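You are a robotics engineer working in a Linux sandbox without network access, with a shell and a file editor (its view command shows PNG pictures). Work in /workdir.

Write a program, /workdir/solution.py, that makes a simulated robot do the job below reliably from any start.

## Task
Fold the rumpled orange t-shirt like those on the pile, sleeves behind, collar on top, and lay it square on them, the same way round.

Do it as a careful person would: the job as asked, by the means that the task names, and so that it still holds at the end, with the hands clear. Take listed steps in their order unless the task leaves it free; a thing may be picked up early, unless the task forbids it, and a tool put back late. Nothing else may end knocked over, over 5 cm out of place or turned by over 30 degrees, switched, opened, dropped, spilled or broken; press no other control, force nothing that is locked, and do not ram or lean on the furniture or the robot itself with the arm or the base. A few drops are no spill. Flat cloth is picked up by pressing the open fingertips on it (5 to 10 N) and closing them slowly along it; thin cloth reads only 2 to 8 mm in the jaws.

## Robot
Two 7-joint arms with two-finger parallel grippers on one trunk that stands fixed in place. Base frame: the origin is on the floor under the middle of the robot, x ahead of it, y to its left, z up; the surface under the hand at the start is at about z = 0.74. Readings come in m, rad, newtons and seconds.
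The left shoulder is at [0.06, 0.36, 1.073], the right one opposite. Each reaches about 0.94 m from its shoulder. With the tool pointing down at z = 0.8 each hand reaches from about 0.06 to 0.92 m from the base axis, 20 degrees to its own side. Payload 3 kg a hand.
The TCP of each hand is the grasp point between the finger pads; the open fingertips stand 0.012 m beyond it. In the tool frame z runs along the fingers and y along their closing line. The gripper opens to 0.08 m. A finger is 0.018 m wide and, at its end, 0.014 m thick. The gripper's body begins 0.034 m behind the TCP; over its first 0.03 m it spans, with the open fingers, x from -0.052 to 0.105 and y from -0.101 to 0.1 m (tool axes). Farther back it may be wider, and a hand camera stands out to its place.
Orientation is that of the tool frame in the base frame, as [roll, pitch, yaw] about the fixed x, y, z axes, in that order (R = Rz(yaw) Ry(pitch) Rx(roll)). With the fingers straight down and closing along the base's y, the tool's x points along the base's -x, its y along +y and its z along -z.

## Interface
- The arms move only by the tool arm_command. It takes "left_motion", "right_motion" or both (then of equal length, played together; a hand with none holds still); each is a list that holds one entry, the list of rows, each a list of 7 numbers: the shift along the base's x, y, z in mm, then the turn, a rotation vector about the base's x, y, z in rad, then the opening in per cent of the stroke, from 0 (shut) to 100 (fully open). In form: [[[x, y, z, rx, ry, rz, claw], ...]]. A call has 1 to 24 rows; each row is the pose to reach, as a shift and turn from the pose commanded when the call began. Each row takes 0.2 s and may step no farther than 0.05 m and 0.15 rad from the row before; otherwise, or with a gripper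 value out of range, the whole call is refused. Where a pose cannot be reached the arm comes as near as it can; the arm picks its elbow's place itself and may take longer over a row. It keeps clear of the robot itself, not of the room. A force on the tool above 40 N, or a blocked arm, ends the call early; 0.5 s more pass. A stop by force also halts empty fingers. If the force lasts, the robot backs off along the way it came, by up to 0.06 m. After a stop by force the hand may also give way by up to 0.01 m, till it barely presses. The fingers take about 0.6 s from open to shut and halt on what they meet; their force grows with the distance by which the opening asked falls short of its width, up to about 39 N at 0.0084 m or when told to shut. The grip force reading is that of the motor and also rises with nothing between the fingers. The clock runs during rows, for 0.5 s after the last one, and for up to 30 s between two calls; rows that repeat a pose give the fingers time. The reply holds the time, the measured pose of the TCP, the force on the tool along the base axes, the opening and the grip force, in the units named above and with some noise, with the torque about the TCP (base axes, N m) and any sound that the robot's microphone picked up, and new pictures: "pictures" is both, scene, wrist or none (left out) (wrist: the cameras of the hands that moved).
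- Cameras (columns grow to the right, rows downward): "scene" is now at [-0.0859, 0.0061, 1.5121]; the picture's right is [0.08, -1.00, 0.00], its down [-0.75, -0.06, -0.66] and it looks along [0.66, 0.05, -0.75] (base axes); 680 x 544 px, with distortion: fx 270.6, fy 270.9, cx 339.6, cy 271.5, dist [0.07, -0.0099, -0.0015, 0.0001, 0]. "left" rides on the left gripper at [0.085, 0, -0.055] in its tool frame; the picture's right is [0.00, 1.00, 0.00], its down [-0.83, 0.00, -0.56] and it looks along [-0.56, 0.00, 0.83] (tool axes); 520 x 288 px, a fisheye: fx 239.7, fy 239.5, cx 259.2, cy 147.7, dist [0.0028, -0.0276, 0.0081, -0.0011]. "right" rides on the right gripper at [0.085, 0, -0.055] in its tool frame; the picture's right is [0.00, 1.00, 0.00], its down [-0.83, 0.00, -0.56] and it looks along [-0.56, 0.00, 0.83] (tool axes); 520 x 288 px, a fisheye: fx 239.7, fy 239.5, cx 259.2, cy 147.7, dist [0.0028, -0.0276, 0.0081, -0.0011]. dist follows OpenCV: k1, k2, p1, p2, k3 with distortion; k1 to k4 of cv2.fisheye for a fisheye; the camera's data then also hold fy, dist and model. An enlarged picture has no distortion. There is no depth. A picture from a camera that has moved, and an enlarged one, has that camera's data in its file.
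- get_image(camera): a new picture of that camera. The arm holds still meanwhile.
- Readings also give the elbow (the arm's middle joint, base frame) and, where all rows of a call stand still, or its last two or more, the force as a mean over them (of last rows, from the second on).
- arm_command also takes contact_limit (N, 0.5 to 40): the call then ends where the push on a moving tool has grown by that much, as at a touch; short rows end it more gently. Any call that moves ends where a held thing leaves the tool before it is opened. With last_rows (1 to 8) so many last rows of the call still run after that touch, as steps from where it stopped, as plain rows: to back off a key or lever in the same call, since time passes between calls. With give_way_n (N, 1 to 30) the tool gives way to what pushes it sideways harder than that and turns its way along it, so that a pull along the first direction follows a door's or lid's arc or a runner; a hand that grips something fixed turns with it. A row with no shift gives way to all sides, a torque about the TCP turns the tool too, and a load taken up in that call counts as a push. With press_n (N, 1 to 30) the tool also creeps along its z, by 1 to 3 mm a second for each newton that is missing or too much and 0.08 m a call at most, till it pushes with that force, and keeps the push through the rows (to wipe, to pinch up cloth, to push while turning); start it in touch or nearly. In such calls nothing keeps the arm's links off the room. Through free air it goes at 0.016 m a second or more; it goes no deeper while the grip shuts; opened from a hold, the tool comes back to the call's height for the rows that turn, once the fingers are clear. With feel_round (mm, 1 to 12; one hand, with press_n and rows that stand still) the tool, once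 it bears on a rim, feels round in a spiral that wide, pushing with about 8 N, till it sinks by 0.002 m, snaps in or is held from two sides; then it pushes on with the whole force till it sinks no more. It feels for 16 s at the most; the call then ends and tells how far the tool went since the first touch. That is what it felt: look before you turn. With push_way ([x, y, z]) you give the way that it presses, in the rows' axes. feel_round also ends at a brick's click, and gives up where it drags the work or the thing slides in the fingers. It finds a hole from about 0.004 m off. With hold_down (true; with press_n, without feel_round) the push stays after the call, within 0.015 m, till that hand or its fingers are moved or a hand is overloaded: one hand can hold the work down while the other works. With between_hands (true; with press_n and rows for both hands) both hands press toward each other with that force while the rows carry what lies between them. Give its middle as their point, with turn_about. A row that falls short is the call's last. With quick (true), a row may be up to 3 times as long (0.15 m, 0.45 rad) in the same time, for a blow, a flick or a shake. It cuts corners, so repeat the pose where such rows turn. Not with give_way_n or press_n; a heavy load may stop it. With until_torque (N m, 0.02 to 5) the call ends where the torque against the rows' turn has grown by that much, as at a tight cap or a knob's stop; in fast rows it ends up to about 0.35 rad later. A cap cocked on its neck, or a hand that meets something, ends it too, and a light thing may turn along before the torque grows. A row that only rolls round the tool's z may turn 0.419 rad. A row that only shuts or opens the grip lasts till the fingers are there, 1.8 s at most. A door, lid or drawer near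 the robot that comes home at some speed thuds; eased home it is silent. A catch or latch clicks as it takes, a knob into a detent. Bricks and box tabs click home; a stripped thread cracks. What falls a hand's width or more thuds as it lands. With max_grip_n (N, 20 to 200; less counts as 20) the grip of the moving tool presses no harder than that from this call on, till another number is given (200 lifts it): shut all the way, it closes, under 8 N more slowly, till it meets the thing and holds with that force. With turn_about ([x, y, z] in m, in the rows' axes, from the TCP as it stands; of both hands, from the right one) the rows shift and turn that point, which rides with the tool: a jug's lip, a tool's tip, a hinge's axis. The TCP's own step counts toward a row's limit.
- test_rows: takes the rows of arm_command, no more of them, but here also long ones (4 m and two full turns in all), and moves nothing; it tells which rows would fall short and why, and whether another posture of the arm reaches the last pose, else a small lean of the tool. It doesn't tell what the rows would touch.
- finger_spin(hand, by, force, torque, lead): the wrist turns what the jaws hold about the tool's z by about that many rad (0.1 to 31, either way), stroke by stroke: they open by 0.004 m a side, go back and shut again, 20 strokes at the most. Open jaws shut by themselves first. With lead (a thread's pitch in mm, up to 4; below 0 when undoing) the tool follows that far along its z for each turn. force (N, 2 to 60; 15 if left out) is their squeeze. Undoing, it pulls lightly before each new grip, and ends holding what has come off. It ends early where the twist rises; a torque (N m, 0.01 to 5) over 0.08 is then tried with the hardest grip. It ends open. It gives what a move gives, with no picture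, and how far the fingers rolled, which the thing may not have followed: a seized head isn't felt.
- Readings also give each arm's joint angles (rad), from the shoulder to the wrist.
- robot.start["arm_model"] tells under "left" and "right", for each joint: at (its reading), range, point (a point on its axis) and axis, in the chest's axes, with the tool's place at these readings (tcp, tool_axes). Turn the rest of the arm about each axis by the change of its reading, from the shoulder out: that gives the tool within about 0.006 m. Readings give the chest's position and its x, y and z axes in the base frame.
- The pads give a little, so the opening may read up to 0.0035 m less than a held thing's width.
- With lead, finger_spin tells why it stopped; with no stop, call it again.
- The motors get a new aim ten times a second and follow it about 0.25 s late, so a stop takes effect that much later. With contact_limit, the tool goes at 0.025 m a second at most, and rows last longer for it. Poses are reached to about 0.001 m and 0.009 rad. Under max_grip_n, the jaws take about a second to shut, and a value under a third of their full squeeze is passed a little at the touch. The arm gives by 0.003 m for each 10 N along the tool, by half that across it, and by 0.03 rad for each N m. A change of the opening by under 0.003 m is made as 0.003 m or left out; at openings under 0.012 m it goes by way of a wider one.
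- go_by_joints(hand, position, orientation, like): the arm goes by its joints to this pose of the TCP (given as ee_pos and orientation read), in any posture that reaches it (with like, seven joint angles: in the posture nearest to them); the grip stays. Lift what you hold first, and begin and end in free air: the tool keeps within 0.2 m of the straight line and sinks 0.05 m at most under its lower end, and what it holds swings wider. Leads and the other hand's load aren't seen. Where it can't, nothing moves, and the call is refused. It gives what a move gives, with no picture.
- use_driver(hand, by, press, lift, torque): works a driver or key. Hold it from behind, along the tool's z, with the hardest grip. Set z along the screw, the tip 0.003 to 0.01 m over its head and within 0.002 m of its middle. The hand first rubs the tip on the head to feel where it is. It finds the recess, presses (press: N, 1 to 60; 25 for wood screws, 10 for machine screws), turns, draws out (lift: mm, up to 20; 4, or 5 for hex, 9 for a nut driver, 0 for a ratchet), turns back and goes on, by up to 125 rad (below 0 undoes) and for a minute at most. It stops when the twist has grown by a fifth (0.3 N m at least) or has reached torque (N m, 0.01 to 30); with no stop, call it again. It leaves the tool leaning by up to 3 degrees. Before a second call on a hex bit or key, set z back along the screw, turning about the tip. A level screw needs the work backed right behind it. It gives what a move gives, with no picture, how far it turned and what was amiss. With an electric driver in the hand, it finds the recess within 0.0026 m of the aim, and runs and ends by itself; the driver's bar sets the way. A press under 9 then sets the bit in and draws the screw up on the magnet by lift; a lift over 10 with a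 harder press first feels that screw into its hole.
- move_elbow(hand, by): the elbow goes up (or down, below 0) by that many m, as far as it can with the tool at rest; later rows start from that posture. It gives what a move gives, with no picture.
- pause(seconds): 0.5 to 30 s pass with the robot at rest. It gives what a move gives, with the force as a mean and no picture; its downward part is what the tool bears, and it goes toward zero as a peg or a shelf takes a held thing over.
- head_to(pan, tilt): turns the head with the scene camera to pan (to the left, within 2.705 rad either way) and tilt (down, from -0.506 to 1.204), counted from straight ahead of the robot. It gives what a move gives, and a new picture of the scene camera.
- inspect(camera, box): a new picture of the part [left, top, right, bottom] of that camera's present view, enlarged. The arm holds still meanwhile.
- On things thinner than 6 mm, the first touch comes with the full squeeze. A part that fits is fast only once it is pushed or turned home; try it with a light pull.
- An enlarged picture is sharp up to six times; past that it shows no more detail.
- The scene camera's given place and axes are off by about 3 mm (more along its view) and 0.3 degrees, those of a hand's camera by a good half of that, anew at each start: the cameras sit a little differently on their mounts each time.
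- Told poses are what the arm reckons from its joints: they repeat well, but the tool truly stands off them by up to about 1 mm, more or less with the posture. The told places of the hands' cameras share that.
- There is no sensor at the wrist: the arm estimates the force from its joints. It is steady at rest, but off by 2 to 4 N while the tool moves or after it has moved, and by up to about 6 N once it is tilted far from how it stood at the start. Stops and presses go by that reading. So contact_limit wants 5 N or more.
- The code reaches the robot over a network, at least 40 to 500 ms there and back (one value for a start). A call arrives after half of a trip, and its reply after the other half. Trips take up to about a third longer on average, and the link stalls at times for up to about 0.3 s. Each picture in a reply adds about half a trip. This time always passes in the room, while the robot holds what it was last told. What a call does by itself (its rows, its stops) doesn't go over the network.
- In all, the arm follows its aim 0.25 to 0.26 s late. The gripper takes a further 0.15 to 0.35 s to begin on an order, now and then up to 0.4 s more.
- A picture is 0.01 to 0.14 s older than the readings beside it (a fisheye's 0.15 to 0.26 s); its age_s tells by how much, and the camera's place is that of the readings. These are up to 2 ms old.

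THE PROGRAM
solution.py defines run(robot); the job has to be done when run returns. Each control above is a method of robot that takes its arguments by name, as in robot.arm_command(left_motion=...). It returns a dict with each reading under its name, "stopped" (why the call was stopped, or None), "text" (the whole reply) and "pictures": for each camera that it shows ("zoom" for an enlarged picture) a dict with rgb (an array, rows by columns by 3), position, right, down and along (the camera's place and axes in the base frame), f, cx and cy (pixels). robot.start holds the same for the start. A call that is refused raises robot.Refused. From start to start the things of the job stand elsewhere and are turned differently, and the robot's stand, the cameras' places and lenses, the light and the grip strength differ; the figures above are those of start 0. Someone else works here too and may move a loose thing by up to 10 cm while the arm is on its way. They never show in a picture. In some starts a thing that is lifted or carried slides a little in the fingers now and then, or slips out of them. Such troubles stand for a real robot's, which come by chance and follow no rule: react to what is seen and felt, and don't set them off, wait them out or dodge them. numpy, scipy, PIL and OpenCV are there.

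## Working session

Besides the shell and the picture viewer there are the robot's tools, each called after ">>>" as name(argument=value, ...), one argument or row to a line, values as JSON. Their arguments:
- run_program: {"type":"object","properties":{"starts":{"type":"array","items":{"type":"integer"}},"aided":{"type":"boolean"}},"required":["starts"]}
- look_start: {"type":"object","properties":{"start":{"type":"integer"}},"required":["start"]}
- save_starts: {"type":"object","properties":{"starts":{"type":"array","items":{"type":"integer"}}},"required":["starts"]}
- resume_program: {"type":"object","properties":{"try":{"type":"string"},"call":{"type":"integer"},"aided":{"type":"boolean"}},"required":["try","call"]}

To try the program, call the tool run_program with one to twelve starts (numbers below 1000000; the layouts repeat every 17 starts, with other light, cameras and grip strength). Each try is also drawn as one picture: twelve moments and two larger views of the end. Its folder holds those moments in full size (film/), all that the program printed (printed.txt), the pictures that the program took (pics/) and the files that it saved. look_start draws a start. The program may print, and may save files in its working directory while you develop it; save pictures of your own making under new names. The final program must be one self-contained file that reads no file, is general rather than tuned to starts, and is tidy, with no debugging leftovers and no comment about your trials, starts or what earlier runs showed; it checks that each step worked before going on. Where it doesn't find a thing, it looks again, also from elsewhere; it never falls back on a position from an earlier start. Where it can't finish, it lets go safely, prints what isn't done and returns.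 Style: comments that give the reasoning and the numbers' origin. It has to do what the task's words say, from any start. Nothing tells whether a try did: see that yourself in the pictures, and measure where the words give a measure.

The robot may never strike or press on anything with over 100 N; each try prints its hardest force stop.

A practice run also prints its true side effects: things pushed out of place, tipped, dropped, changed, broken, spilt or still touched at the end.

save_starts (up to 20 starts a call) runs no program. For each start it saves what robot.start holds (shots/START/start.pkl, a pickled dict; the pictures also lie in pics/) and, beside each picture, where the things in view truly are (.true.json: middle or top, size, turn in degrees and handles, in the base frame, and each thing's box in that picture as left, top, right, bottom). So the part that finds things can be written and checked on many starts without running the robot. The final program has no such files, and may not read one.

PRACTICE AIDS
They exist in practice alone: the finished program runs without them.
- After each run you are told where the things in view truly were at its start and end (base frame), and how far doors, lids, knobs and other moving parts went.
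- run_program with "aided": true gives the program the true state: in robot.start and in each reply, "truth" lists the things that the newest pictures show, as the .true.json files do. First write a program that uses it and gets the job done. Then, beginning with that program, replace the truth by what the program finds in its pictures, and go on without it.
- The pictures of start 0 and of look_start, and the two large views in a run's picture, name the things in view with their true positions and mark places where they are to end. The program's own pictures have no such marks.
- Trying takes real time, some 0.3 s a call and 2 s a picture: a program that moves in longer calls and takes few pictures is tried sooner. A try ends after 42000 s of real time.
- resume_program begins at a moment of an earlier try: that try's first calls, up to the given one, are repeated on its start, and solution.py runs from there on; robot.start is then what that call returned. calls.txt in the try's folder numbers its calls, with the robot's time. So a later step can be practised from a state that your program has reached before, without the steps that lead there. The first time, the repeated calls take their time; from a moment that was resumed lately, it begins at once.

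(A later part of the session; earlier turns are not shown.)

```bash
cd /workdir/dev; cat c_hands.py
```

```text
# ---------------------------------------------------------------- the workplace

def choose_site(table, pile):
    """Where the flat shirt is to lie, as a frame at its collar with v toward the hem, and that place's cost."""
    x, y, angle = (g.ravel() for g in np.meshgrid(table.near + np.arange(0.012, 0.3, 0.01), np.arange(-0.15, 0.4, 0.01),
                                                  np.arange(-0.6, 0.61, 0.1)))

    def place(u, v):
        return np.stack([x + v * np.cos(angle) - u * np.sin(angle), y + v * np.sin(angle) + u * np.cos(angle)], -1)

    cost = 0.15 * abs(angle) + 0.15 * abs(y - 0.1) + 0.1 * x
    for u, v in CUT:
        room = table.room(place(u, LENGTH - v))
        cost += 0.2 * over(0.03 - room) + 10 * over(0.01 - room) + 10 * over(0.05 - pile.beyond(place(u, LENGTH - v)))
    for hand in HANDS:
        def far(u, v):
            return stretch(hand, place(SIDE[hand] * u, v))

        # The hands work at the collar, shoulders and sleeves, and out to the hem and a little beyond.
        for u, v in ((0.07, 0.02), (0.125, 0.05), (0.26, 0.08)):
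            cost += 10 * over(CRAMPED + 0.015 - far(u, v))
        # Near its sixth joint's end, an arm that holds the shoulders swings its elbow aside.
        cost += 2 * over(CRAMPED + 0.04 - far(0.08, 0.03))
        cost += 3 * over(far(0.125, 0.48) - 0.89) + over(far(0.14, 0.42) - 0.76) + 2 * over(far(-0.045, 0.11) - 0.76)
        cost += 10 * over(place(SIDE[hand] * 0.14, 0.42)[:, 0] + 0.15 - table.far)
        # A hand at a sleeve's tip spans 0.1 m to the side.
        beside = place(SIDE[hand] * 0.35, 0.11)
        cost += 1 * over(0.02 - pile.beyond(beside)) + 10 * over(beside[:, 1] + 0.04 - table.left)
    best = np.argmin(cost)
    return Frame(np.array([x[best], y[best]]), float(angle[best])), cost[best]


class Grip(NamedTuple):
    """A hand's pose with its open fingertips on the table, and the way into the cloth along its jaws."""
    pose: Pose
    inward: np.ndarray
    cost: float


class Worker:
    """Looking at the table, and picking up and putting down cloth."""

    def __init__(self, robot):
        self.arms = Arms(robot)
        self.eyes = Eyes(robot)
        self.table = find_table(self.eyes.scene)
        self.top = TOLD_TOP
        self.pile = None
        self.home = None     # the frame where the pile belongs
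        self.siding = None   # the frame where the pile waits while the shirt is spread out
        self.site = None

    def above(self, xy, height):
        """The TCP's place with the fingertips so high over the table."""
        return at(xy, self.top + TIP + height)

    def park(self, hands=HANDS, first=()):
        """Raises the hands out of the scene camera's view, well away from the walls."""
        arms = self.arms
        aside = {"left": min(0.38, self.table.left - 0.17), "right": -0.38}
        last = {**arms.pose, **(first[-1] if first else {})}
        # Hands that are close together draw apart as they rise, and keep their lean till then.
        spread = 0.04 if dist(last["left"].pos, last["right"].pos) < 0.3 else 0.0
        rise = {h: arms.aim(h, at(last[h].pos + [0, SIDE[h] * spread, 0], max(last[h].pos[2] + spread, self.top + 0.16)),
                            claw=last[h].claw, lean=last[h].lean) for h in hands}
        parked = {h: arms.aim(h, [0.55, aside[h], self.top + 0.36], -SIDE[h] * 0.5, 45) for h in hands}
        if first or any(dist(parked[h].pos, arms.pose[h].pos) > 0.02 for h in hands):
            arms.move(*first, rise, parked)
        for hand in hands:
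            arms.untwist(hand)

    # ------------------------------------------------------------ looking

    def survey(self):
        self.park()
        for pan in (-0.3, 0.3, None):
            wide = self.overview()
            piles = [s for s in wide.shapes() if s.print_centre() is not None and s.fill() > 0.92]
            if piles:
                break
            if pan is None:
                raise GiveUp("no pile of folded shirts is in view")
            self.eyes.turn(pan)
        self.table = find_table(wide.cam)
        self.feel_table(wide)
        self.pile = self.measure_folded(piles[0].box()[0], self.top + 0.04)
        self.park(["right"])
        # A hand's camera is near and well mounted, so its view of the print corrects the scene camera.
        seen = self.eyes.enlarged(self.pile.top, self.pile.print_at - 0.1, self.pile.print_at + 0.1).shapes()
        if seen and seen[0].print_centre() is not None:
            self.eyes.offset += at(self.pile.print_at - seen[0].print_centre(), 0)
        self.home = self.pile.frame
        self.plan_room()
        DEV("survey", np.round(self.table, 3), self.top, self.eyes.offset.round(4))  #DEV

    def plan_room(self):
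        """Chooses the site. The pile makes way to the right only where the site would else be much worse."""
        plans = []
        for length in (0.0, 0.1, 0.14, 0.18):
            pile = self.pile.moved(self.home.slid(-length, 0))
            site, cost = choose_site(self.table, pile)
            if length:
                cost += 0.06 + 0.1 * length + 10 * over(0.03 - self.table.room(pile.corners()).min())
                cost += 10 * over(CRAMPED - stretch("right", self.home.place([pile.size[0] / 2, 0])))
            plans.append((cost, pile.frame, site))
        DEV("plans", [(round(float(c), 3), s.origin.round(2).tolist(), round(s.angle, 1)) for c, _, s in plans])  #DEV
        _, self.siding, self.site = min(plans, key=lambda plan: plan[0])

    def feel_table(self, wide):
        """Learns the table's height at a bare spot, by a touch as gentle as that on cloth."""
        arms = self.arms
        bare = ndimage.distance_transform_edt(~wide.orange) * wide.cell > 0.14
        bare &= (self.table.room(wide.xy) > 0.16) & (stretch("left", wide.xy) > CRAMPED + 0.05)
        spots = wide.xy[bare]
        xy = spots[np.argmin(np.linalg.norm(spots - (0.55, 0.25), axis=1))]
        arms.move(*({"left": arms.aim("left", self.above(xy, height), claw=45)} for height in (0.15, 0.025)))
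        for _ in range(4):
            # A hard top needs a slower approach than a press makes through free air.
            arms.try_move({"left": arms.pose["left"].shifted(-UP * 0.036), "step": 0.0015}, contact_limit=5)
            self.press(["left"], 8)
            if arms.force("left") > 5:
                self.top = arms.pose["left"].pos[2] - TIP
                return self.park(["left"])
        raise GiveUp("the hand feels no table")

    def overview(self):
        t = self.table
        return Plan(self.eyes.take("scene"), self.top + 0.003, (t.near - 0.04, t.right), (t.far - 0.015, t.left), 0.004)

    def follow_pile(self, cam):
        """Notices from its print whether someone has moved the pile."""
        pile = self.pile
        plan = Plan(cam, pile.top, pile.print_at - 0.2, pile.print_at + 0.2, 0.003)
        pale = ndimage.binary_closing(ndimage.binary_fill_holes(plan.orange) & ~plan.orange, iterations=3)
        labels, count = ndimage.label(pale)
        patches = [plan.xy[labels == k] for k in range(1, count + 1)]
        shifts = [p.mean(0) - pile.print_at for p in patches if len(p) * plan.cell**2 > 2 * PRINT_RADIUS**2]
        shift = min(shifts, key=np.linalg.norm, default=np.zeros(2))
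        if 0.015 < np.linalg.norm(shift) < 0.13:
            DEV("PILE MOVED", shift)  #DEV
            self.pile = pile.moved(pile.frame._replace(origin=pile.frame.origin + shift))
            self.home = self.home._replace(origin=self.home.origin + shift)
            self.plan_room()

    def beside_pile(self, plan):
        """The cells that the pile neither covers nor hides from this camera."""
        eye, corners = plan.cam["position"], self.pile.corners(0.012)
        cast = eye[:2] + (corners - eye[:2]) * (eye[2] - plan.z) / (eye[2] - self.pile.top)
        return ~plan.inside(np.vstack([corners, cast]))

    def look(self):
        """The shirt's outline on the table."""
        for pan in (-0.3, 0.3, None):
            wide = self.overview()
            self.follow_pile(wide.cam)
            shapes = wide.shapes(self.beside_pile(wide))
            if shapes:
                plan = self.eyes.enlarged(wide.z, shapes[0].points.min(0) - 0.04, shapes[0].points.max(0) + 0.04)
                shapes = plan.shapes(self.beside_pile(plan) & (self.table.room(plan.xy) > -0.04))
            if shapes:
                KEEP("look", cam=plan.cam, lo=plan.low, hi=plan.xy[-1, -1], site=tuple(self.site))  #DEV
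                return shapes[0]
            if pan is not None:
                self.eyes.turn(pan)
        raise GiveUp("the shirt isn't on the table")

    def viewpoints(self, hand, places, z):
        """Poses with the hand's camera 0.38 m over each place, or as nearly as it reaches; none if it doesn't."""
        now = self.arms.pose[hand].yaw
        options = [(math.inf, [])]
        for yaw in now + np.arange(-3.6, 3.7, 0.2):
            for slant in (0.0, 0.2, 0.4):
                # The part of the view that the fingers leave free looks 0.42 rad off the tool's axis.
                pose = Pose(np.zeros(3), yaw, -way(yaw) * (0.42 - slant), 100)
                back = at(way(yaw) * 0.38 * math.tan(slant), 0) + pose.rotation().apply([0.085, 0, -0.055])
                poses = [pose.shifted(at(xy, z + 0.38) - back) for xy in places]
                if all(reaches(hand, p.pos, p.lean) and wrist_room(hand, p.pos, yaw) > 0.3 and self.table.clears(p)
                       and stretch(hand, p.pos) > CRAMPED for p in poses):
                    # The view is wide along the jaws' line, so the places should lie along that.
                    options.append((abs(yaw - now) + 10 * slant + 15 * abs(way(yaw) @ (places[0] - places[-1])), poses))
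        return min(options, key=lambda o: o[0])[1]

    def look_down(self, hand, places, z):
        poses = self.viewpoints(hand, places, z)
        if not poses:
            raise Mishap("a hand's camera can't be brought over the cloth")
        if dist(self.arms.pose[hand].pos, poses[-1].pos) < dist(self.arms.pose[hand].pos, poses[0].pos):
            poses.reverse()
        cams = []
        for pose in poses:
            # The repeated pose lets the arm settle, since the picture is older than the reading.
            self.arms.move({hand: pose}, {hand: pose})
            cams.append(self.eyes.take(hand))
        return cams

    def measure_folded(self, near, top):
        """Measures a folded shirt near a frame from over each of its sides, where height doesn't shift that side."""
        xy = near.origin
        cams = self.look_down("right", near.place([(0.095, 0), (-0.095, 0)]), top)
        KEEP("folded", cam=cams[0], cams=cams, lo=xy - 0.2, hi=xy + 0.2)  #DEV

        def nearest(shapes):
            shape = min(shapes, key=lambda s: dist(s.centre, xy), default=None)
            if shape is None or shape.print_centre() is None:
                raise Mishap("no print shows on top of the folded shirt")
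            return shape

        # The print's parallax gives the height.
        eyes = np.array([cam["position"] for cam in cams])
        rays = [nearest(Plan(cam, top, xy - 0.2, xy + 0.2).shapes()).print_centre() - cam["position"][:2] for cam in cams]
        base = (eyes[1] - eyes[0])[:2]
        top = eyes[:, 2].mean() - base @ (rays[0] - rays[1]) / dist(*rays)**2 * (eyes[:, 2].mean() - top)
        plans = [Plan(cam, top, xy - 0.2, xy + 0.2) for cam in cams]
        first_half = (plans[0].xy - xy) @ base < 0
        shape = nearest(plans[0].outlines(np.where(first_half, plans[0].orange, plans[1].orange)))
        frame, _ = shape.box()
        # The print lies toward the fold, so the collar is at the other end.
        print_at = shape.print_centre()
        turns = wrap(frame.angle + np.arange(4) * math.pi / 2)
        frame = frame._replace(angle=float(min(turns, key=lambda a: way(a) @ (print_at - frame.origin))))
        chest = (abs(frame.own(plans[0].xy)) < 0.073).all(-1)
        shading = float(np.nanstd([plan.shading()[chest] for plan in plans]))
        size = np.ptp(frame.own(shape.rim), axis=0)
        DEV("folded", frame.origin.round(3), round(math.degrees(frame.angle), 1), size.round(3), "top", round(top, 3), "print", frame.own(print_at).round(3), "fill", round(shape.fill(), 3), "shading", round(shading, 3), _PILE[0])  #DEV
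        return Folded(frame, size, float(top), print_at, shape.rim, shading)

    # ------------------------------------------------------------ handling cloth

    def grips(self, hand, spot, turn=0.0, askew=1.6, rise=0.0):
        """The ways for a hand to pinch at a spot, best first.

        The jaws close toward the cloth, one fingertip on it and one just off its edge; at most
        `askew` rad off that line where reach or walls demand it. The wrist keeps room for `turn`.
        """
        found = []
        for off in np.arange(-1.5, 1.6, 0.3):
            # Across a pointed tip, the fingers must stand farther in to find cloth under them.
            xy = spot.xy + spot.inward * (0.016 + (0.014 if spot.pointed else -0.004) * abs(math.sin(off)))
            if abs(off) > askew + 0.01 or stretch(hand, xy) < CRAMPED - 0.02 or self.table.room(xy) < 0.005:
                continue
            closing = heading(spot.inward) + off
            for yaw in closing + (np.arange(-3, 4) + 0.5) * math.pi:
                if min(wrist_room(hand, xy, yaw), wrist_room(hand, xy, yaw + turn)) < 0.55:
                    continue
                # Only a lean about the closing line keeps both fingertips down; the camera's side has less room.
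                ahead = way(yaw) @ outward(hand, xy) > 0
                lean = lean_to_reach(hand, self.above(xy, rise), way(yaw) * (1 if ahead else -1), 0.33 if ahead else 0.6)
                if lean is None:
                    continue
                size = np.linalg.norm(lean)
                pose = Pose(self.above(xy, rise + tilt_rise(size)), yaw, lean, 45)
                if self.table.clears(pose) and self.clears_pile(pose):
                    cost = abs(off) + 2 * size + 0.1 * abs(yaw + turn + SIDE[hand] * 0.7)
                    found.append(Grip(pose, way(closing) * math.cos(off), cost))
        return sorted(found, key=lambda g: g.cost)

    def clears_pile(self, pose):
        """The underside of the gripper's body is hardly higher over the table than the pile is."""
        under = pose.body()[::2]
        rim = np.vstack([np.linspace(a, b, 8) for a in under for b in under])
        return not ((self.pile.beyond(rim[:, :2]) < 0.005) & (rim[:, 2] < self.pile.top)).any()

    def grip_pair(self, spots, **options):
        """The best grips of both hands at two spots, the left hand at the left one; None if there are none."""
        spots = sorted(spots, key=lambda s: -s.xy[1])
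        lefts, rights = (self.grips(hand, spot, **options) for hand, spot in zip(HANDS, spots))
        pairs = sorted(((a, b) for a in lefts for b in rights), key=lambda p: p[0].cost + p[1].cost)
        return next((dict(zip(HANDS, pair)) for pair in pairs if apart(pair[0].pose, pair[1].pose)), None)

    def press(self, hands, force, rows=4):
        self.arms.move({**{h: self.arms.pose[h] for h in hands}, "rows": rows}, press_n=force, push_way=[0, 0, -1])

    def pinch(self, grips, thick=0.003):
        """Takes hold of the cloth. A hand that comes up empty tries once more, farther in."""
        if not grips:
            raise Mishap("the cloth is out of the hands' reach")
        arms = self.arms
        high = {h: g.pose.shifted(UP * 0.13) for h, g in grips.items()}
        self.close_on(grips, thick, {h: arms.aim(h, p.pos, p.yaw, p.claw, p.lean) for h, p in high.items()})
        for hand, grip in grips.items():
            # Less than a double layer, 2 mm, is a bite that soon slips out.
            if arms.gap(hand) < 0.0017:
                DEV("   REPINCH", hand)  #DEV
                again = grip._replace(pose=grip.pose.shifted(at(grip.inward * 0.008, 0)))
                self.close_on({hand: again}, thick, {hand: again.pose.shifted(UP * (thick + 0.025)), "rows": 4})
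        self.check_held(grips)

    def close_on(self, grips, thick, approach):
        """Presses the open fingertips on the cloth with 8 N and closes them along it."""
        arms = self.arms

        def raised(height):
            return {h: g.pose.shifted(UP * height) for h, g in grips.items()}

        arms.move(approach, raised(thick + 0.025), {**raised(thick + 0.004), "rows": 2})
        self.press(grips, 8)
        if min(arms.force(h) for h in grips) < 5:
            self.press(grips, 8)
        felt = {h: arms.pose[h].pos[2] - g.pose.pos[2] for h, g in grips.items()}
        DEV("   thickness", {h: round(1000 * float(v), 1) for h, v in felt.items()}, {h: round(float(g.cost), 2) for h, g in grips.items()})  #DEV
        # Jaws that shut while they bear on the bare table jam, so there the push is taken off first.
        ready = {h: arms.pose[h].shifted(UP * (0.003 if felt[h] < 0.0007 else 0)) for h in grips}
        # Going inward while closing, the outer finger does most of the travel and the cloth stays put.
        shut = {h: ready[h].shifted(at(g.inward * 0.009, 0))._replace(claw=0) for h, g in grips.items()}
        arms.move(*([ready] if min(felt.values()) < 0.0007 else []), {**shut, "rows": 4}, {**shut, "rows": 4})
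        if any(arms.reading[h + "_grip_force"] < 5 for h in grips):
            arms.move({h: arms.pose[h] for h in grips})

    def carry(self, *stages):
        """Moves with cloth in the jaws, and checks that it is still there."""
        self.arms.move(*stages)
        self.check_held([h for h in HANDS if h in stages[-1]])

    def check_held(self, hands):
        if not all(self.arms.holds(h) for h in hands):
            raise Mishap("the cloth isn't in the jaws")

    def let_go(self, hands, sweep=(0.0, 0.0)):
        """Opens just wide enough to free the cloth, waits for the fingers, and parks."""
        opened = {h: self.arms.pose[h].shifted(UP * 0.0025)._replace(claw=35) for h in hands}
        swept = {h: p.shifted(at(sweep, 0.02)) for h, p in opened.items()}
        # After a sweep the cloth may lie on the fingers, so they go straight up before they draw apart.
        lifted = {h: p.shifted(UP * (0.04 if any(sweep) else 0)) for h, p in swept.items()}
        self.park(hands, [opened, {**opened, "rows": 4}, {**swept, "rows": 3}, lifted])
```

```bash
cd /workdir/dev; sed -n 1,330p d_job.py
```

```text
# ---------------------------------------------------------------- the job

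BITE = 0.034         # cloth that a pinch gathers from the edge: the 16 mm inset and half of the opening
HANG = 0.392         # the strip's length under the fingertips: the shirt's at the shoulders, less most of a bite
HALF_HOLD = 0.074    # half of the least distance at which two upright hands clear each other
SPLAY = 0.28         # hands that lean apart by this angle leave room between the arms and keep the strip's sides shut
ROUNDING = np.array([0.003, 0.007])  # the pile's rounded sides and ends lie this much farther out than they are seen


class Job(Worker):
    def __init__(self, robot):
        super().__init__(robot)
        self.attempts = VAR["attempts"]
        self.faults = []
        self.rounds = VAR["rounds"]
        self.laid = []       # the ways in which the shirt has been laid down since it last lay flat
        self.loaded = False  # whether the shirt may lie on the pile

    @property
    def rise(self):
        """The pile's height over the table."""
        return self.pile.top - self.top

    # ------------------------------------------------------------ unfolding

    def spread_out(self):
        """Gets the shirt flat and face down at the site, collar toward the robot; three or four rounds mostly do."""
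        failed = []
        while self.rounds > 0:
            shape = self.look()
            room = self.make_room(shape)
            flat = shape.flat_frame()
            in_place = room and flat is not None and self.at_site(flat)
            if in_place and shape.print_centre() is None:
                self.laid = []
                return shape, flat
            self.rounds -= 1
            # In an untouched heap, folds mimic a sleeve's outline.
            sleeve = shape.sleeve() if self.laid else None
            kind, grips, turn = self.choose_hold(shape, sleeve, failed) if room and not in_place else ("rope", None, 0)
            DEV("HOLD", kind, round(turn, 2), "face up" if in_place else "", "sleeve" if sleeve else "")  #DEV
            count = len(self.laid)
            try:
                if grips:
                    self.pinch(grips, 0.004 if kind == "hem" else 0.008)
                    self.lay_flat(kind, turn)
                elif in_place and not failed:
                    # It lies face up. The wearer's left must come to the right hand, where a rope's held end goes.
                    self.lay_rope(shape.edge(flat, -1, SLEEVE_V), "sleeve rope")
                elif sleeve and "rope" not in failed:
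                    self.lay_rope(sleeve[0], "sleeve rope")
                else:
                    # What hung lowest is a true tip of the shirt. After failures, another side is tried.
                    free_end = self.site.angle + (math.pi / 2 if self.laid[-1:] == ["rope"] else 0)
                    self.lay_rope(self.true_tip(shape, way(free_end + 2.0 * (failed.count("rope") // 2))))
            except Mishap as mishap:
                DEV("MISHAP", mishap)  #DEV
                self.recover()
            failed = [] if len(self.laid) > count else failed + [kind]
        raise GiveUp("the shirt could not be spread out")

    def at_site(self, frame):
        return abs(wrap(frame.angle - self.site.angle - math.pi)) < 0.3 and dist(frame.place([0, LENGTH]), self.site.origin) < 0.07

    def choose_hold(self, shape, sleeve, failed):
        """The best two-handed hold that the outline offers, its grips and the turn that squares it; else a rope."""
        across = normal(way(self.site.angle))
        ends = [shape.tip(across), shape.tip(-across)]
        done = self.laid
        holds = [("hem", shape.hem_corners())]
        DEV("   rope length", round(dist(ends[0].xy, ends[1].xy), 3)) if done and "rope" in done[-1] else 0  #DEV
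        if done[-1:] == ["sleeve rope"] or done[-2:] == ["rope"] * 2:
            holds.append(("ends", ends))
        elif done[-1:] == ["rope"]:
            # A rope from a sleeve to the opposite hem corner is 0.47 m long, one from the collar 0.41 m.
            holds.append(("ends", dist(ends[0].xy, ends[1].xy) > 0.44 and ends))
        elif sleeve:
            # Across from a sleeve lies the other one or, 0.5 m off, a hem corner; what is nearer is a fold.
            holds.append(("sleeves", dist(sleeve[0].xy, sleeve[1].xy) > 0.39 and sleeve))
        elif done[-1:] == ["ends"]:
            # The ends were a sleeve and the opposite hem corner. The other sleeve hung lowest and now lies
            # farthest out; of the two ends, its fellow is the one farther from it.
            far = shape.tip(way(self.site.angle))
            holds.append(("sleeves", [far, max(ends, key=lambda end: dist(end.xy, far.xy))]))
        for kind, spots in holds:
            if not spots or failed.count(kind) > 1 or done[-3:] == [kind] * 3:
                continue
            line = unit(spots[0].xy - spots[1].xy)
            turn = wrap(heading(across) - heading(line if line[1] > 0 else -line))
            # With one hand behind the other, the arms would meet.
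            grips = self.grip_pair(spots, turn=turn) if abs(line[1]) > 0.3 else None
            if grips:
                return kind, grips, turn
        return "rope", None, 0

    def true_tip(self, shape, toward):
        """The cloth's tip on one side. The scene camera casts high folds over it, so a hand's camera looks too."""
        plan = shape.plan
        xy = shape.tip(toward).xy - toward * 0.05
        hand = next((h for h in HANDS if self.viewpoints(h, [xy], self.top)), None)
        if hand is None:
            return shape.tip(toward)
        cam = self.look_down(hand, [xy], self.top)[0]
        KEEP("tip", cam=cam, lo=xy - 0.2, hi=xy + 0.2)  #DEV
        top_view = Plan(cam, plan.z, plan.low, plan.xy[-1, -1] + plan.cell / 2)
        unseen = ~top_view.seen | (np.linalg.norm(plan.xy - xy, axis=-1) > 0.14)
        return (plan.shapes(shape.mask & (top_view.orange | unseen)) or [shape])[0].tip(toward)

    def lay_rope(self, spot, kind="rope", rise=0.0):
        """Hangs the shirt from one point and lays it out in a line, which puts the point farthest from it at the other end."""
        # The left hand lays the better rope, but over the pile it would meet the right arm.
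        options = [(grip.cost + 1.5 * (hand == ("left" if self.loaded else "right")), hand, grip)
                   for hand in HANDS for grip in self.grips(hand, spot, rise=rise)[:1]]
        if not options:
            raise Mishap("the cloth's tip is out of reach")
        _, hand, grip = min(options, key=lambda o: o[0])
        DEV("ROPE", hand, spot.xy.round(3), spot.inward.round(2))  #DEV
        self.park([h for h in HANDS if h != hand])
        self.pinch({hand: grip}, 0.02 if rise else 0.01)
        self.trail(hand, kind)

    def trail(self, hand, kind="rope"):
        """Lays down what one hand holds, which hangs about 0.5 m long.

        The left hand lays a rope across the site, the held end to the right. The right hand would
        meet the left arm on that path, so it draws a tail along the site, the free end far out.
        """
        arms, site = self.arms, self.site
        now = arms.pose[hand].pos
        # Cloth on the pile is lifted nearly free first, so as not to drag the top shirt along.
        self.carry({hand: arms.aim(hand, at(now, max(now[2], self.top + (0.45 if self.loaded else 0.15))))})
        across = hand == "left" and not self.loaded
        line = site.place([(u, 0.15) for u in np.arange(0.28, -0.24, -0.02)] if across else [(0, v) for v in np.arange(0.44, 0.05, -0.02)])
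        line = line[self.pile.beyond(line) > 0.08]
        start = next((xy for xy in line if in_reach(hand, self.above(xy, 0.53))), line[-1])
        ahead = unit(line[-1] - line[0]) * 0.06
        path = [(start, 0.53), (start + ahead, 0.42), (line[-1] - ahead, 0.05), (line[-1], 0.02)]
        self.carry(*({hand: arms.aim(hand, self.above(xy, height))} for xy, height in path))
        self.let_go([hand])
        self.laid.append(kind if across else "tail")

    def lay_flat(self, kind, turn):
        """Hangs the shirt between both hands and draws it out on the site, so that friction smooths it."""
        arms, site = self.arms, self.site
        yaw = {h: arms.pose[h].yaw + turn for h in HANDS}
        width = dist(arms.pose["left"].pos, arms.pose["right"].pos)

        def line(v, height, lean=(0.0, 0.0)):
            return {h: arms.aim(h, self.above(site.place([SIDE[h] * width / 2, v]), height), yaw[h], lean=lean) for h in HANDS}

        def out_to(v, height):
            lines = [line(v - back, height) for back in np.arange(0, 0.15, 0.01)]
            return next((poses for poses in lines if all(in_reach(h, poses[h].pos) for h in HANDS)), lines[-1])

        self.carry({h: arms.aim(h, arms.pose[h].pos + UP * 0.12) for h in HANDS})
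        # Each path starts with the lower end just free and slants down, dragging it some 5 cm.
        if kind == "hem":
            back = -way(site.angle)
            path = [line(0.15, 0.46), line(-0.06, 0.44, back * 0.5), line(0.35, 0.06), line(LENGTH - 0.024, 0.012)]
        else:
            self.carry(line(0.25, 0.42))
            width = 0.56
            arms.try_move({**line(0.25, 0.42), "step": 0.01}, contact_limit=6)
            self.check_held(HANDS)
            width = dist(arms.pose["left"].pos, arms.pose["right"].pos) - 0.012
            path = [line(0.25, 0.42), out_to(0.47, 0.38), line(0.14, 0.05), line(0.09, 0.012)]
        self.carry(*path)
        self.let_go(HANDS)
        self.laid.append(kind)

    def recover(self):
        """Parks the hands after a miss, slip or stop. Cloth that still hangs is laid down first."""
        arms = self.arms
        hanging = [h for h in HANDS if arms.holds(h) and arms.pose[h].pos[2] > self.top + 0.1][:1]
        try:
            self.let_go([h for h in HANDS if h not in hanging])
            if hanging:
                self.trail(hanging[0])
        except Mishap:
            self.free_hands()

    def free_hands(self):
        """Opens and parks one hand at a time, so that neither is in the other's way."""
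        for hand in 2 * sorted(HANDS, key=lambda h: -self.arms.pose[h].pos[2]):
            try:
                self.let_go([hand])
            except Mishap:
                self.arms.raise_elbow(hand)

    # ------------------------------------------------------------ folding

    def fold_in(self, hand, spot, frame, lying, line, arch):
        """Carries the side's edge from a spot to the mirror image of where it lay flat; the side follows it."""
        arms = self.arms
        grips = self.grips(hand, spot, askew=0.9)
        self.pinch(grips and {hand: grips[0]})
        u, v = frame.own(lying.xy)
        start, end = arms.pose[hand].pos[:2], frame.place([math.copysign(1, u) * (2 * line - (abs(u) - BITE)), v])
        arc = [self.above(start + (end - start) * (1 - math.cos(t)) / 2, 0.003 + 0.003 * t + arch * dist(start, end) * math.sin(t))
               for t in np.linspace(0, math.pi, 8)[1:]]
        self.carry(*({hand: arms.aim(hand, pos)} for pos in arc))
        self.let_go([hand])
        return self.look()

    def fold_sides(self, flat, frame):
        """Folds both sides onto the back, each first at the hem and then by its sleeve; returns the strip's outline."""
        shape = flat
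        for hand in HANDS:
            side = -SIDE[hand]
            edge = shape.edge(frame, side, VAR["hem_v"])
            shape = self.fold_in(hand, edge, frame, edge, VAR["hem_line"], 0.5)
            # That has drawn the sleeve some 2 cm toward the hem.
            shape = self.fold_in(hand, shape.edge(frame, side, SLEEVE_V - VAR["drawn"]), frame, flat.edge(frame, side, SLEEVE_V), VAR["line"], 0.33)
            # The sleeve's pull may have flipped the hem's corner open again.
            opened = shape.edge(frame, side, VAR["hem_v"])
            if abs(frame.own(opened.xy)[0]) > 0.112:
                DEV("REFOLD", hand, frame.own(opened.xy).round(3))  #DEV
                shape = self.fold_in(hand, opened, frame, edge, VAR["hem_line"], 0.5)
        widths = np.array([[abs(frame.own(shape.edge(frame, side, v).xy)[0]) for v in np.linspace(0.03, 0.38, 8)] for side in (-1, 1)])
        DEV("strip", (widths * 1000).round().astype(int).tolist())  #DEV
        self.require(np.ptp(widths, axis=1).max() < 0.032 and abs(widths.sum(0).max() - self.pile.size[0]) < 0.035,
                     "the sides aren't folded straight")
        return shape

    def bar(self, frame, u, v, height, half=HALF_HOLD, splay=None, back=0.0, tilt=(0.0, 0.0)):
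        """Both hands' poses side by side, the jaws closing along v; tilt sets the left one ahead and higher."""
        poses = {}
        splay = VAR["splay"] if splay is None else splay
        for hand in HANDS:
            side = SIDE[hand]
            yaw = frame.angle - side * math.pi / 2
            pos = self.above(frame.place([u + side * half, v + side * tilt[0] / 2]), height + side * tilt[1] / 2)
            poses[hand] = self.arms.aim(hand, pos, yaw, lean=way(yaw) * splay - way(frame.angle) * back)
        return poses

    def lift_strip(self, strip, frame):
        """Hangs the strip from its shoulders; returns the frame under the hands and half of their distance."""
        # The folding may have bent the strip, so the axis is taken anew from its collar half.
        middles = [(strip.edge(frame, 1, v).xy + strip.edge(frame, -1, v).xy) / 2 for v in (0.37, 0.35, 0.33, 0.2, 0.16, 0.12)]
        axis = Frame(np.mean(middles[:3], 0), heading(np.mean(middles[3:], 0) - np.mean(middles[:3], 0)))
        uv = axis.own(strip.rim)
        # Close to the shoulders' corners, the pinches take in the folded sides too, which would else swing open.
        half = max(HALF_HOLD, np.ptp(uv[uv[:, 1] < 0, 0]) / 2 - VAR["inset"])
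        v = np.mean([uv[abs(uv[:, 0] - u) < 0.005, 1].min() for u in (half, -half)])
        poses = self.bar(axis, 0, v + VAR["claw"] * 0.0004 - 0.002, 0, half, 0)
        self.pinch({h: Grip(p._replace(claw=VAR["claw"]), way(axis.angle) * VAR["travel"], 0) for h, p in poses.items()}, 0.007)
        DEV("lift", round(half, 3), round(v, 3), round(np.ptp(uv[uv[:, 1] < 0, 0]), 3), round(wrap(axis.angle - frame.angle - math.pi), 3), [self.arms.gap(h) for h in HANDS])  #DEV
        under = Frame(axis.place([0, v + 0.26]), axis.angle)
        # Going toward the hem peels the strip off the table. Drawn apart, the shoulders take the sag out of the front.
        taut = half + VAR["spread"] / 2
        self.carry(self.bar(under, 0, -0.2, 0.1, half, 0), self.bar(under, 0, -0.11, 0.27, half, 0.7 * VAR["splay"]),
                   self.bar(under, 0, 0, self.rise + HANG + 0.025, taut))
        for hand in HANDS:
            self.arms.raise_elbow(hand)
        return under, taut

    def hem_offset(self, under):
        """How far to the left the hanging strip's lower end is, once it has stopped swinging."""
        self.arms.move({**self.arms.pose, "rows": 4})
        shape = self.look()
        # The outline is cast back from the table onto the upright plane through the hands.
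        eye = shape.plan.cam["position"]
        near, rim = under.own(eye[:2]), under.own(shape.rim)
        z = eye[2] + near[1] / (near[1] - rim[:, 1]) * (shape.plan.z - eye[2])
        # The strip's sides curl back, about 25 mm behind that plane.
        u = near[0] + (near[1] - 0.025) / (near[1] - rim[:, 1]) * (rim[:, 0] - near[0])
        low = u[z < z.min() + 0.08]
        DEV("lower end", round((low.min() + low.max()) / 2, 3), "width", round(np.ptp(low), 3), "z", round(z.min() - self.top, 3))  #DEV
        self.check_held(HANDS)
        # A shut strip ends 3 to 6 cm over the table and curls to about 0.14 m; a side that isn't held hangs lower and wider.
        self.require(z.min() > self.top + 0.015 and np.ptp(low) < 0.172, "a side of the strip has swung open")
        return (low.min() + low.max()) / 2

    def fold_onto_pile(self, strip, frame):
        """Draws the hem half out on the pile and lays the collar half over it."""
        under, half = self.lift_strip(strip, frame)
        hanging = self.rise + HANG + 0.025
        # Unequal bites hang the strip askew. Raising a hand moves the hem about 1.5 times as far to its side.
        tilt = np.clip(-self.hem_offset(under) / 2, -0.012, 0.012)
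        self.carry(self.bar(under, 0, 0, hanging, half, tilt=(0, tilt)))
        # The side that was folded last curls in farther, by some 8 mm.
        aside = -self.hem_offset(under) - 0.004
        SNAP(self, under)  #DEV
        if VAR["force"] == "hang" and self.attempts: raise Mishap("forced")  #DEV
        pile = self.pile.frame
        self.loaded = True
        above = self.bar(pile, aside, 0.085, hanging, half, tilt=(0, tilt))
        self.carry(above, {**above, "rows": 3})
        REL(self, "hang")  #DEV
        # This path drags the hem a little, which smooths that half and leaves it 0.187 m beyond the third point.
        path = ((0.075, HANG, 0.0), (VAR["hem"] - 0.14, 0.33, 0.2), (VAR["hem"] - 0.187, 0.3, 0.25), (VAR["hem"] - 0.2, 0.22, 0.25))
        self.carry(*({**self.bar(pile, aside * height / HANG, v, self.rise + height, half, back=back, tilt=(0, tilt)), "step": 0.03}
                     for v, height, back in path))
        REL(self, "drawn")  #DEV
        # The collar half swings over on an arc about the fold.
        radius = 0.171
        self.carry(*(self.bar(pile, 0, VAR["land"] - radius * (1 - math.sin(t)), self.rise + 0.022 + 0.15 * math.cos(t),
                              half - (VAR["narrow"] if t < 1.5 else VAR["narrow_end"]) / 2 * (t > 0.1), back=0.25 + (VAR["back"] - 0.25) * math.sin(t),
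                              tilt=(tilt * math.sin(t), tilt * math.cos(t))) for t in np.linspace(0, math.pi / 2, 5)))
        REL(self, "landed")  #DEV
        # The sweep unrolls what the jaws had gathered.
        self.let_go(HANDS, sweep=way(pile.angle) * 0.03)
        REL(self, "end")  #DEV

    def stroke(self):
        """Strokes the chest toward the collar with two fingertips, which draws out a pleat."""
        arms, pile = self.arms, self.pile.frame

        def pose(height):
            return {"right": arms.aim("right", self.above(pile.place([0, VAR["stroke_v"]]), self.rise + height), pile.angle, 45)}

        arms.move(pose(0.15), pose(0.05), {**pose(0.025), "rows": 2})
        self.press(["right"], 4)
        DEV("   stroke at", round(arms.pose["right"].pos[2] - TIP - self.pile.top, 4), arms.force("right"))  #DEV
        end = arms.pose["right"].shifted(at(way(pile.angle) * VAR["stroke"], 0))
        arms.move({"right": end, "rows": 5}, press_n=4, push_way=[0, 0, -1])
        arms.move({"right": arms.pose["right"].shifted(UP * 0.02), "rows": 2}, pose(0.15))

    def check_on_pile(self):
        """Judges the shirt by its outline, its print and its shading; a pleat is stroked out."""
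        pile = self.pile
        for bearable in (1.15, 1.35, math.inf):
            self.park()  #DEV
            c = pile.frame.origin; KEEP("endraw", cam=self.eyes.enlarged(0.79, c - 0.16, c + 0.16).cam)  #DEV
            laid = self.measure_folded(pile.frame, pile.top + 0.03)
            uv = pile.frame.own(laid.rim)
            shift = pile.frame.own(laid.print_at) - pile.frame.own(pile.print_at)
            # Pleats and a rolled collar shade the chest 1.6 to 2.3 times as strongly as the pile's; smooth cloth up to 1.4 times.
            rough = laid.shading / pile.shading
            DEV("laid", "low", uv.min(0).round(3), "high", uv.max(0).round(3), "shift", shift.round(3), "top", round(laid.top - pile.top, 3), "out", pile.beyond(laid.rim).max().round(3), "shading", round(laid.shading, 3), round(pile.shading, 3))  #DEV
```

```bash
cd /workdir/dev; sed -n '331,$p' d_job.py
```

```text
            REL(self, "laid")  #DEV
            # A stroke moves the print about 1 cm toward the collar, so a shirt that lies far that way is stroked only if it must be.
            if rough < max(bearable, 1.5 * (shift[1] > 0.012)):
                break
            DEV("STROKE")  #DEV
            self.stroke()
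        self.require(laid.top > pile.top + 0.008, "the shirt doesn't lie on the pile")
        self.require((abs(uv) < pile.size / 2 + ROUNDING + 0.015).all(), "the shirt sticks out over the pile")
        # Shirt and pile have one colour, so edges that lie back can't be seen. The fold lies back by half the print's shift.
        self.require(np.ptp(uv[:, 0]) < pile.size[0] + 2 * ROUNDING[0] + 0.022 and (abs(shift) < (0.02, 0.03)).all(),
                     "the shirt doesn't lie square on the pile")
        self.require(rough < 1.5, "the shirt's chest or collar isn't smooth")
        if VAR["force"] == "laid" and self.attempts: raise Mishap("forced")  #DEV

    # ------------------------------------------------------------ the pile

    def fence(self, frame, side, bend, gap=0.0, height=0.0):
        """The right hand's pose with its open fingers along the foot of the pile, to push it toward that side of u.

        Both fingers bear alike when they stand off the middle by the path's bend times the square
        of the pile's friction radius, 8 cm. The lean keeps the gripper's body over the shirts.
        """
        lean = 0.15 if side > 0 else 0.45
        xy = frame.place([-side * (self.pile.size[0] / 2 + ROUNDING[0] + TIP + gap), side * 0.08**2 * bend])
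        return Pose(self.above(xy, 0.003 + height + tilt_rise(lean)), frame.angle + math.pi / 2, side * normal(way(frame.angle)) * lean, 100)

    def loading_place(self, strip):
        """Where both hands can work over the pile: at its home, or the nearest place that it can be slid to."""
        home = self.home

        def cost(length, bend):
            frame = home.slid(length, length * bend)
            pile = self.pile.moved(frame)
            far = stretch("left", frame.place([HALF_HOLD, 0.085]))
            # Up to 0.76 m the left hand reaches with its splay alone; beyond that it has to lean more and more.
            total = 0.25 * length + 0.03 * abs(length * bend) + 0.02 * (length > 0) + over(far - 0.76) + 5 * over(far - 0.82)
            total += 0.3 * over(abs(frame.angle - 0.15) - 0.43)
            total += 5 * over(VAR["near"] - stretch("right", frame.place([-HALF_HOLD, -0.12])))
            total += 5 * over(0.03 - self.table.room(pile.corners()).min())
            for share in np.linspace(0, 1, 4):
                passing = self.pile.moved(home.slid(share * length, share * length * bend))
                total += 5 * over(0.04 - passing.beyond(strip.rim).min())
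                for side in (1, -1) if length else ():
                    pose = self.fence(passing.frame, side, bend)
                    total += 5 * over(0.33 - stretch("right", pose.pos)) + (not reaches("right", pose.pos, pose.lean))
            return total

        options = [(0.0, 0.0)] + [(length, bend) for length in np.arange(0.06, 0.41, 0.02) for bend in np.arange(-4.5, 4.6, 0.5)]
        length, bend = min(options, key=lambda o: cost(*o))
        DEV("loading", round(length, 2), bend, round(cost(length, bend), 3), "far", stretch("left", home.slid(length, length * bend).place([HALF_HOLD, 0.085])).round(3))  #DEV
        return home.slid(length, length * bend)

    def slide_pile(self, goal):
        """Pushes the pile to a frame, always square to its side, since a slanting push slips; then measures it."""
        start = self.pile.frame
        length = dist(start.origin, goal.origin)
        if abs(start.own(goal.origin)[0]) < 0.025:
            return
        side = np.sign(start.own(goal.origin)[0])
        bend = wrap(goal.angle - start.angle) / length
        curve = interpolate.CubicHermiteSpline([0, 1], [start.origin, goal.origin],
                                               [side * normal(way(f.angle)) * length for f in (start, goal)])
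        frames = [Frame(curve(s), heading(-side * normal(curve(s, 1)))) for s in np.linspace(0, 1, 9)]

        def pose(frame, *offsets):
            return {"right": self.fence(frame, side, bend, *offsets)}

        self.arms.move(pose(start, 0.025, 0.15), pose(start, 0.025, 0.03), {**pose(start, 0.025), "rows": 2})
        self.arms.move({**pose(start), "step": 0.012}, *({**pose(f), "step": 0.02} for f in frames[1:]),
                       pose(goal), pose(goal, 0.025), pose(goal, 0.025, 0.12))
        self.pile = self.pile.moved(goal)
        self.measure_pile()

    def measure_pile(self):
        """Takes the pile's place anew; a shirt that lies on it would falsify its size and height."""
        seen = self.measure_folded(self.pile.frame, self.pile.top)
        self.pile = self.pile.moved(seen.frame) if self.loaded else seen
        self.park(["right"])

    def make_room(self, shape):
        """Slides the pile to its siding, unless the shirt lies in the way; tells whether it is there."""
        off = self.pile.frame.own(self.siding.origin)[0]
        if off > -0.035:
            return True
        if min(pile.beyond(shape.rim).min() for pile in (self.pile, self.pile.moved(self.siding))) < 0.06:
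            return False
        self.slide_pile(self.siding)
        return True

    def fetch_pile(self, strip):
        """The left hand seldom reaches the pile where it stands, so the pile comes nearer for the last fold."""
        self.measure_pile()
        self.slide_pile(self.loading_place(strip))

    def return_pile(self):
        self.slide_pile(self.home)
        self.slide_pile(self.pile.frame.slid(self.pile.frame.own(self.home.origin)[0], 0))
        self.park()
        # A thing counts as out of place from 5 cm or 30 degrees on.
        if dist(self.pile.frame.origin, self.home.origin) > 0.045 or abs(wrap(self.pile.frame.angle - self.home.angle)) > 0.45:
            raise Mishap("it didn't follow the hand")

    def take_off_pile(self):
        """Lifts a badly laid shirt off the pile: by what hangs down to the table, else by its chest."""
        pile = self.pile
        self.park()
        wide = self.overview()
        fallen = [shape for shape in wide.shapes(self.beside_pile(wide)) if shape.area > 0.015]
        if fallen:
            self.lay_rope(fallen[0].tip(unit(fallen[0].centre - pile.frame.origin)), rise=0.001)
        else:
            self.lay_rope(Spot(pile.frame.place([VAR["take_u"], 0.06]), -way(pile.frame.angle), False), rise=self.rise)
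        self.loaded = False
        self.measure_pile()

    # ------------------------------------------------------------ the whole job

    def require(self, good, fault):
        """A fault starts the job anew; in the last attempt it is only noted."""
        if not good:
            DEV("FAULT", fault)  #DEV
            if self.attempts > 0:
                raise Mishap(fault)
            self.faults.append(fault)

    def attempt(self):
        if self.site is None:
            self.survey()
        if self.loaded:
            self.take_off_pile()
        shape, frame = self.spread_out()
        DEV("FLAT", self.arms.reading["t"])  #DEV
        strip = self.fold_sides(shape, frame)
        if VAR["force"] == "strip" and self.attempts: raise Mishap("forced")  #DEV
        self.fetch_pile(strip)
        self.fold_onto_pile(strip, frame)
        self.check_on_pile()

    def do(self):
        while True:
            self.attempts -= 1
            try:
                return self.attempt()
            except Mishap as mishap:
                DEV("RESTART", mishap)  #DEV
                self.recover()
                if self.attempts == 0:
                    raise


VAR = {}


def REL(job, name):  #DEV
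    if not _TRUTH[0] or not _PILE[0]: return  #DEV
    t = _TRUTH[0]; xy, yaw, _ = _PILE[0][0]; f = Frame(np.array(xy), math.radians(yaw + 90))  #DEV
    DEV("REL", name, [(*f.own(np.array(q[:2])).round(3).tolist(), round(q[2] - 0.782, 3)) for q in t["own_corners"] + [t["neck"]]], "top", t["top_z"], _PILE[0])  #DEV


def SNAP(job, under):  #DEV
    if VAR.get("wrist"):  #DEV
        for h in HANDS: KEEP("wraw", cam=job.eyes.take(h))  #DEV
    uv = project(job.eyes.scene, [at(under.place([d, 0]), z) for d in (-0.17, 0.17) for z in (0.77, 1.24)])  #DEV
    KEEP("raw", cam=job.arms.robot.inspect(camera="scene", box=[int(v) for v in np.r_[np.maximum(uv.min(0), 0), uv.max(0)]])["pictures"]["zoom"])  #DEV


def VARY(k):  #DEV
    return dict(force={3: 'hang', 10: 'hang', 7: 'strip', 13: 'strip'}.get(k, 'laid'), take_u=0.04 if k in (0, 6) else -0.04)  #DEV


VAR.update(rounds=17, attempts=2, force='', take_u=0.04, hem_v=0.045, hem_line=0.088, line=0.092, drawn=0.022, inset=0.022, claw=52, travel=0.67, spread=0.02, splay=0.28, narrow=0.02, narrow_end=0.01, back=0.45, hem=0.087, land=0.068, near=0.29, wrist=0, stroke_at=1.15, stroke_v=0.025, stroke=0.018, rope=0.44)  #DEV


def run(robot):
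    k = layout(robot)  #DEV
    VAR.update(VARY(k))  #DEV
    DEV('VAR', k, VARY(k))  #DEV
    job = Job(robot)
    try:
        job.do()
    except (Mishap, GiveUp) as reason:
        print("Not done:", reason)
        DEV("NOT DONE", reason)  #DEV
        job.free_hands()
    try:
        if job.home is not None:
            job.return_pile()
    except Mishap as reason:
        print("Not done: the pile may not be back in its place:", reason)
        job.free_hands()
    for fault in job.faults:
        print("Not done neatly:", fault)
```

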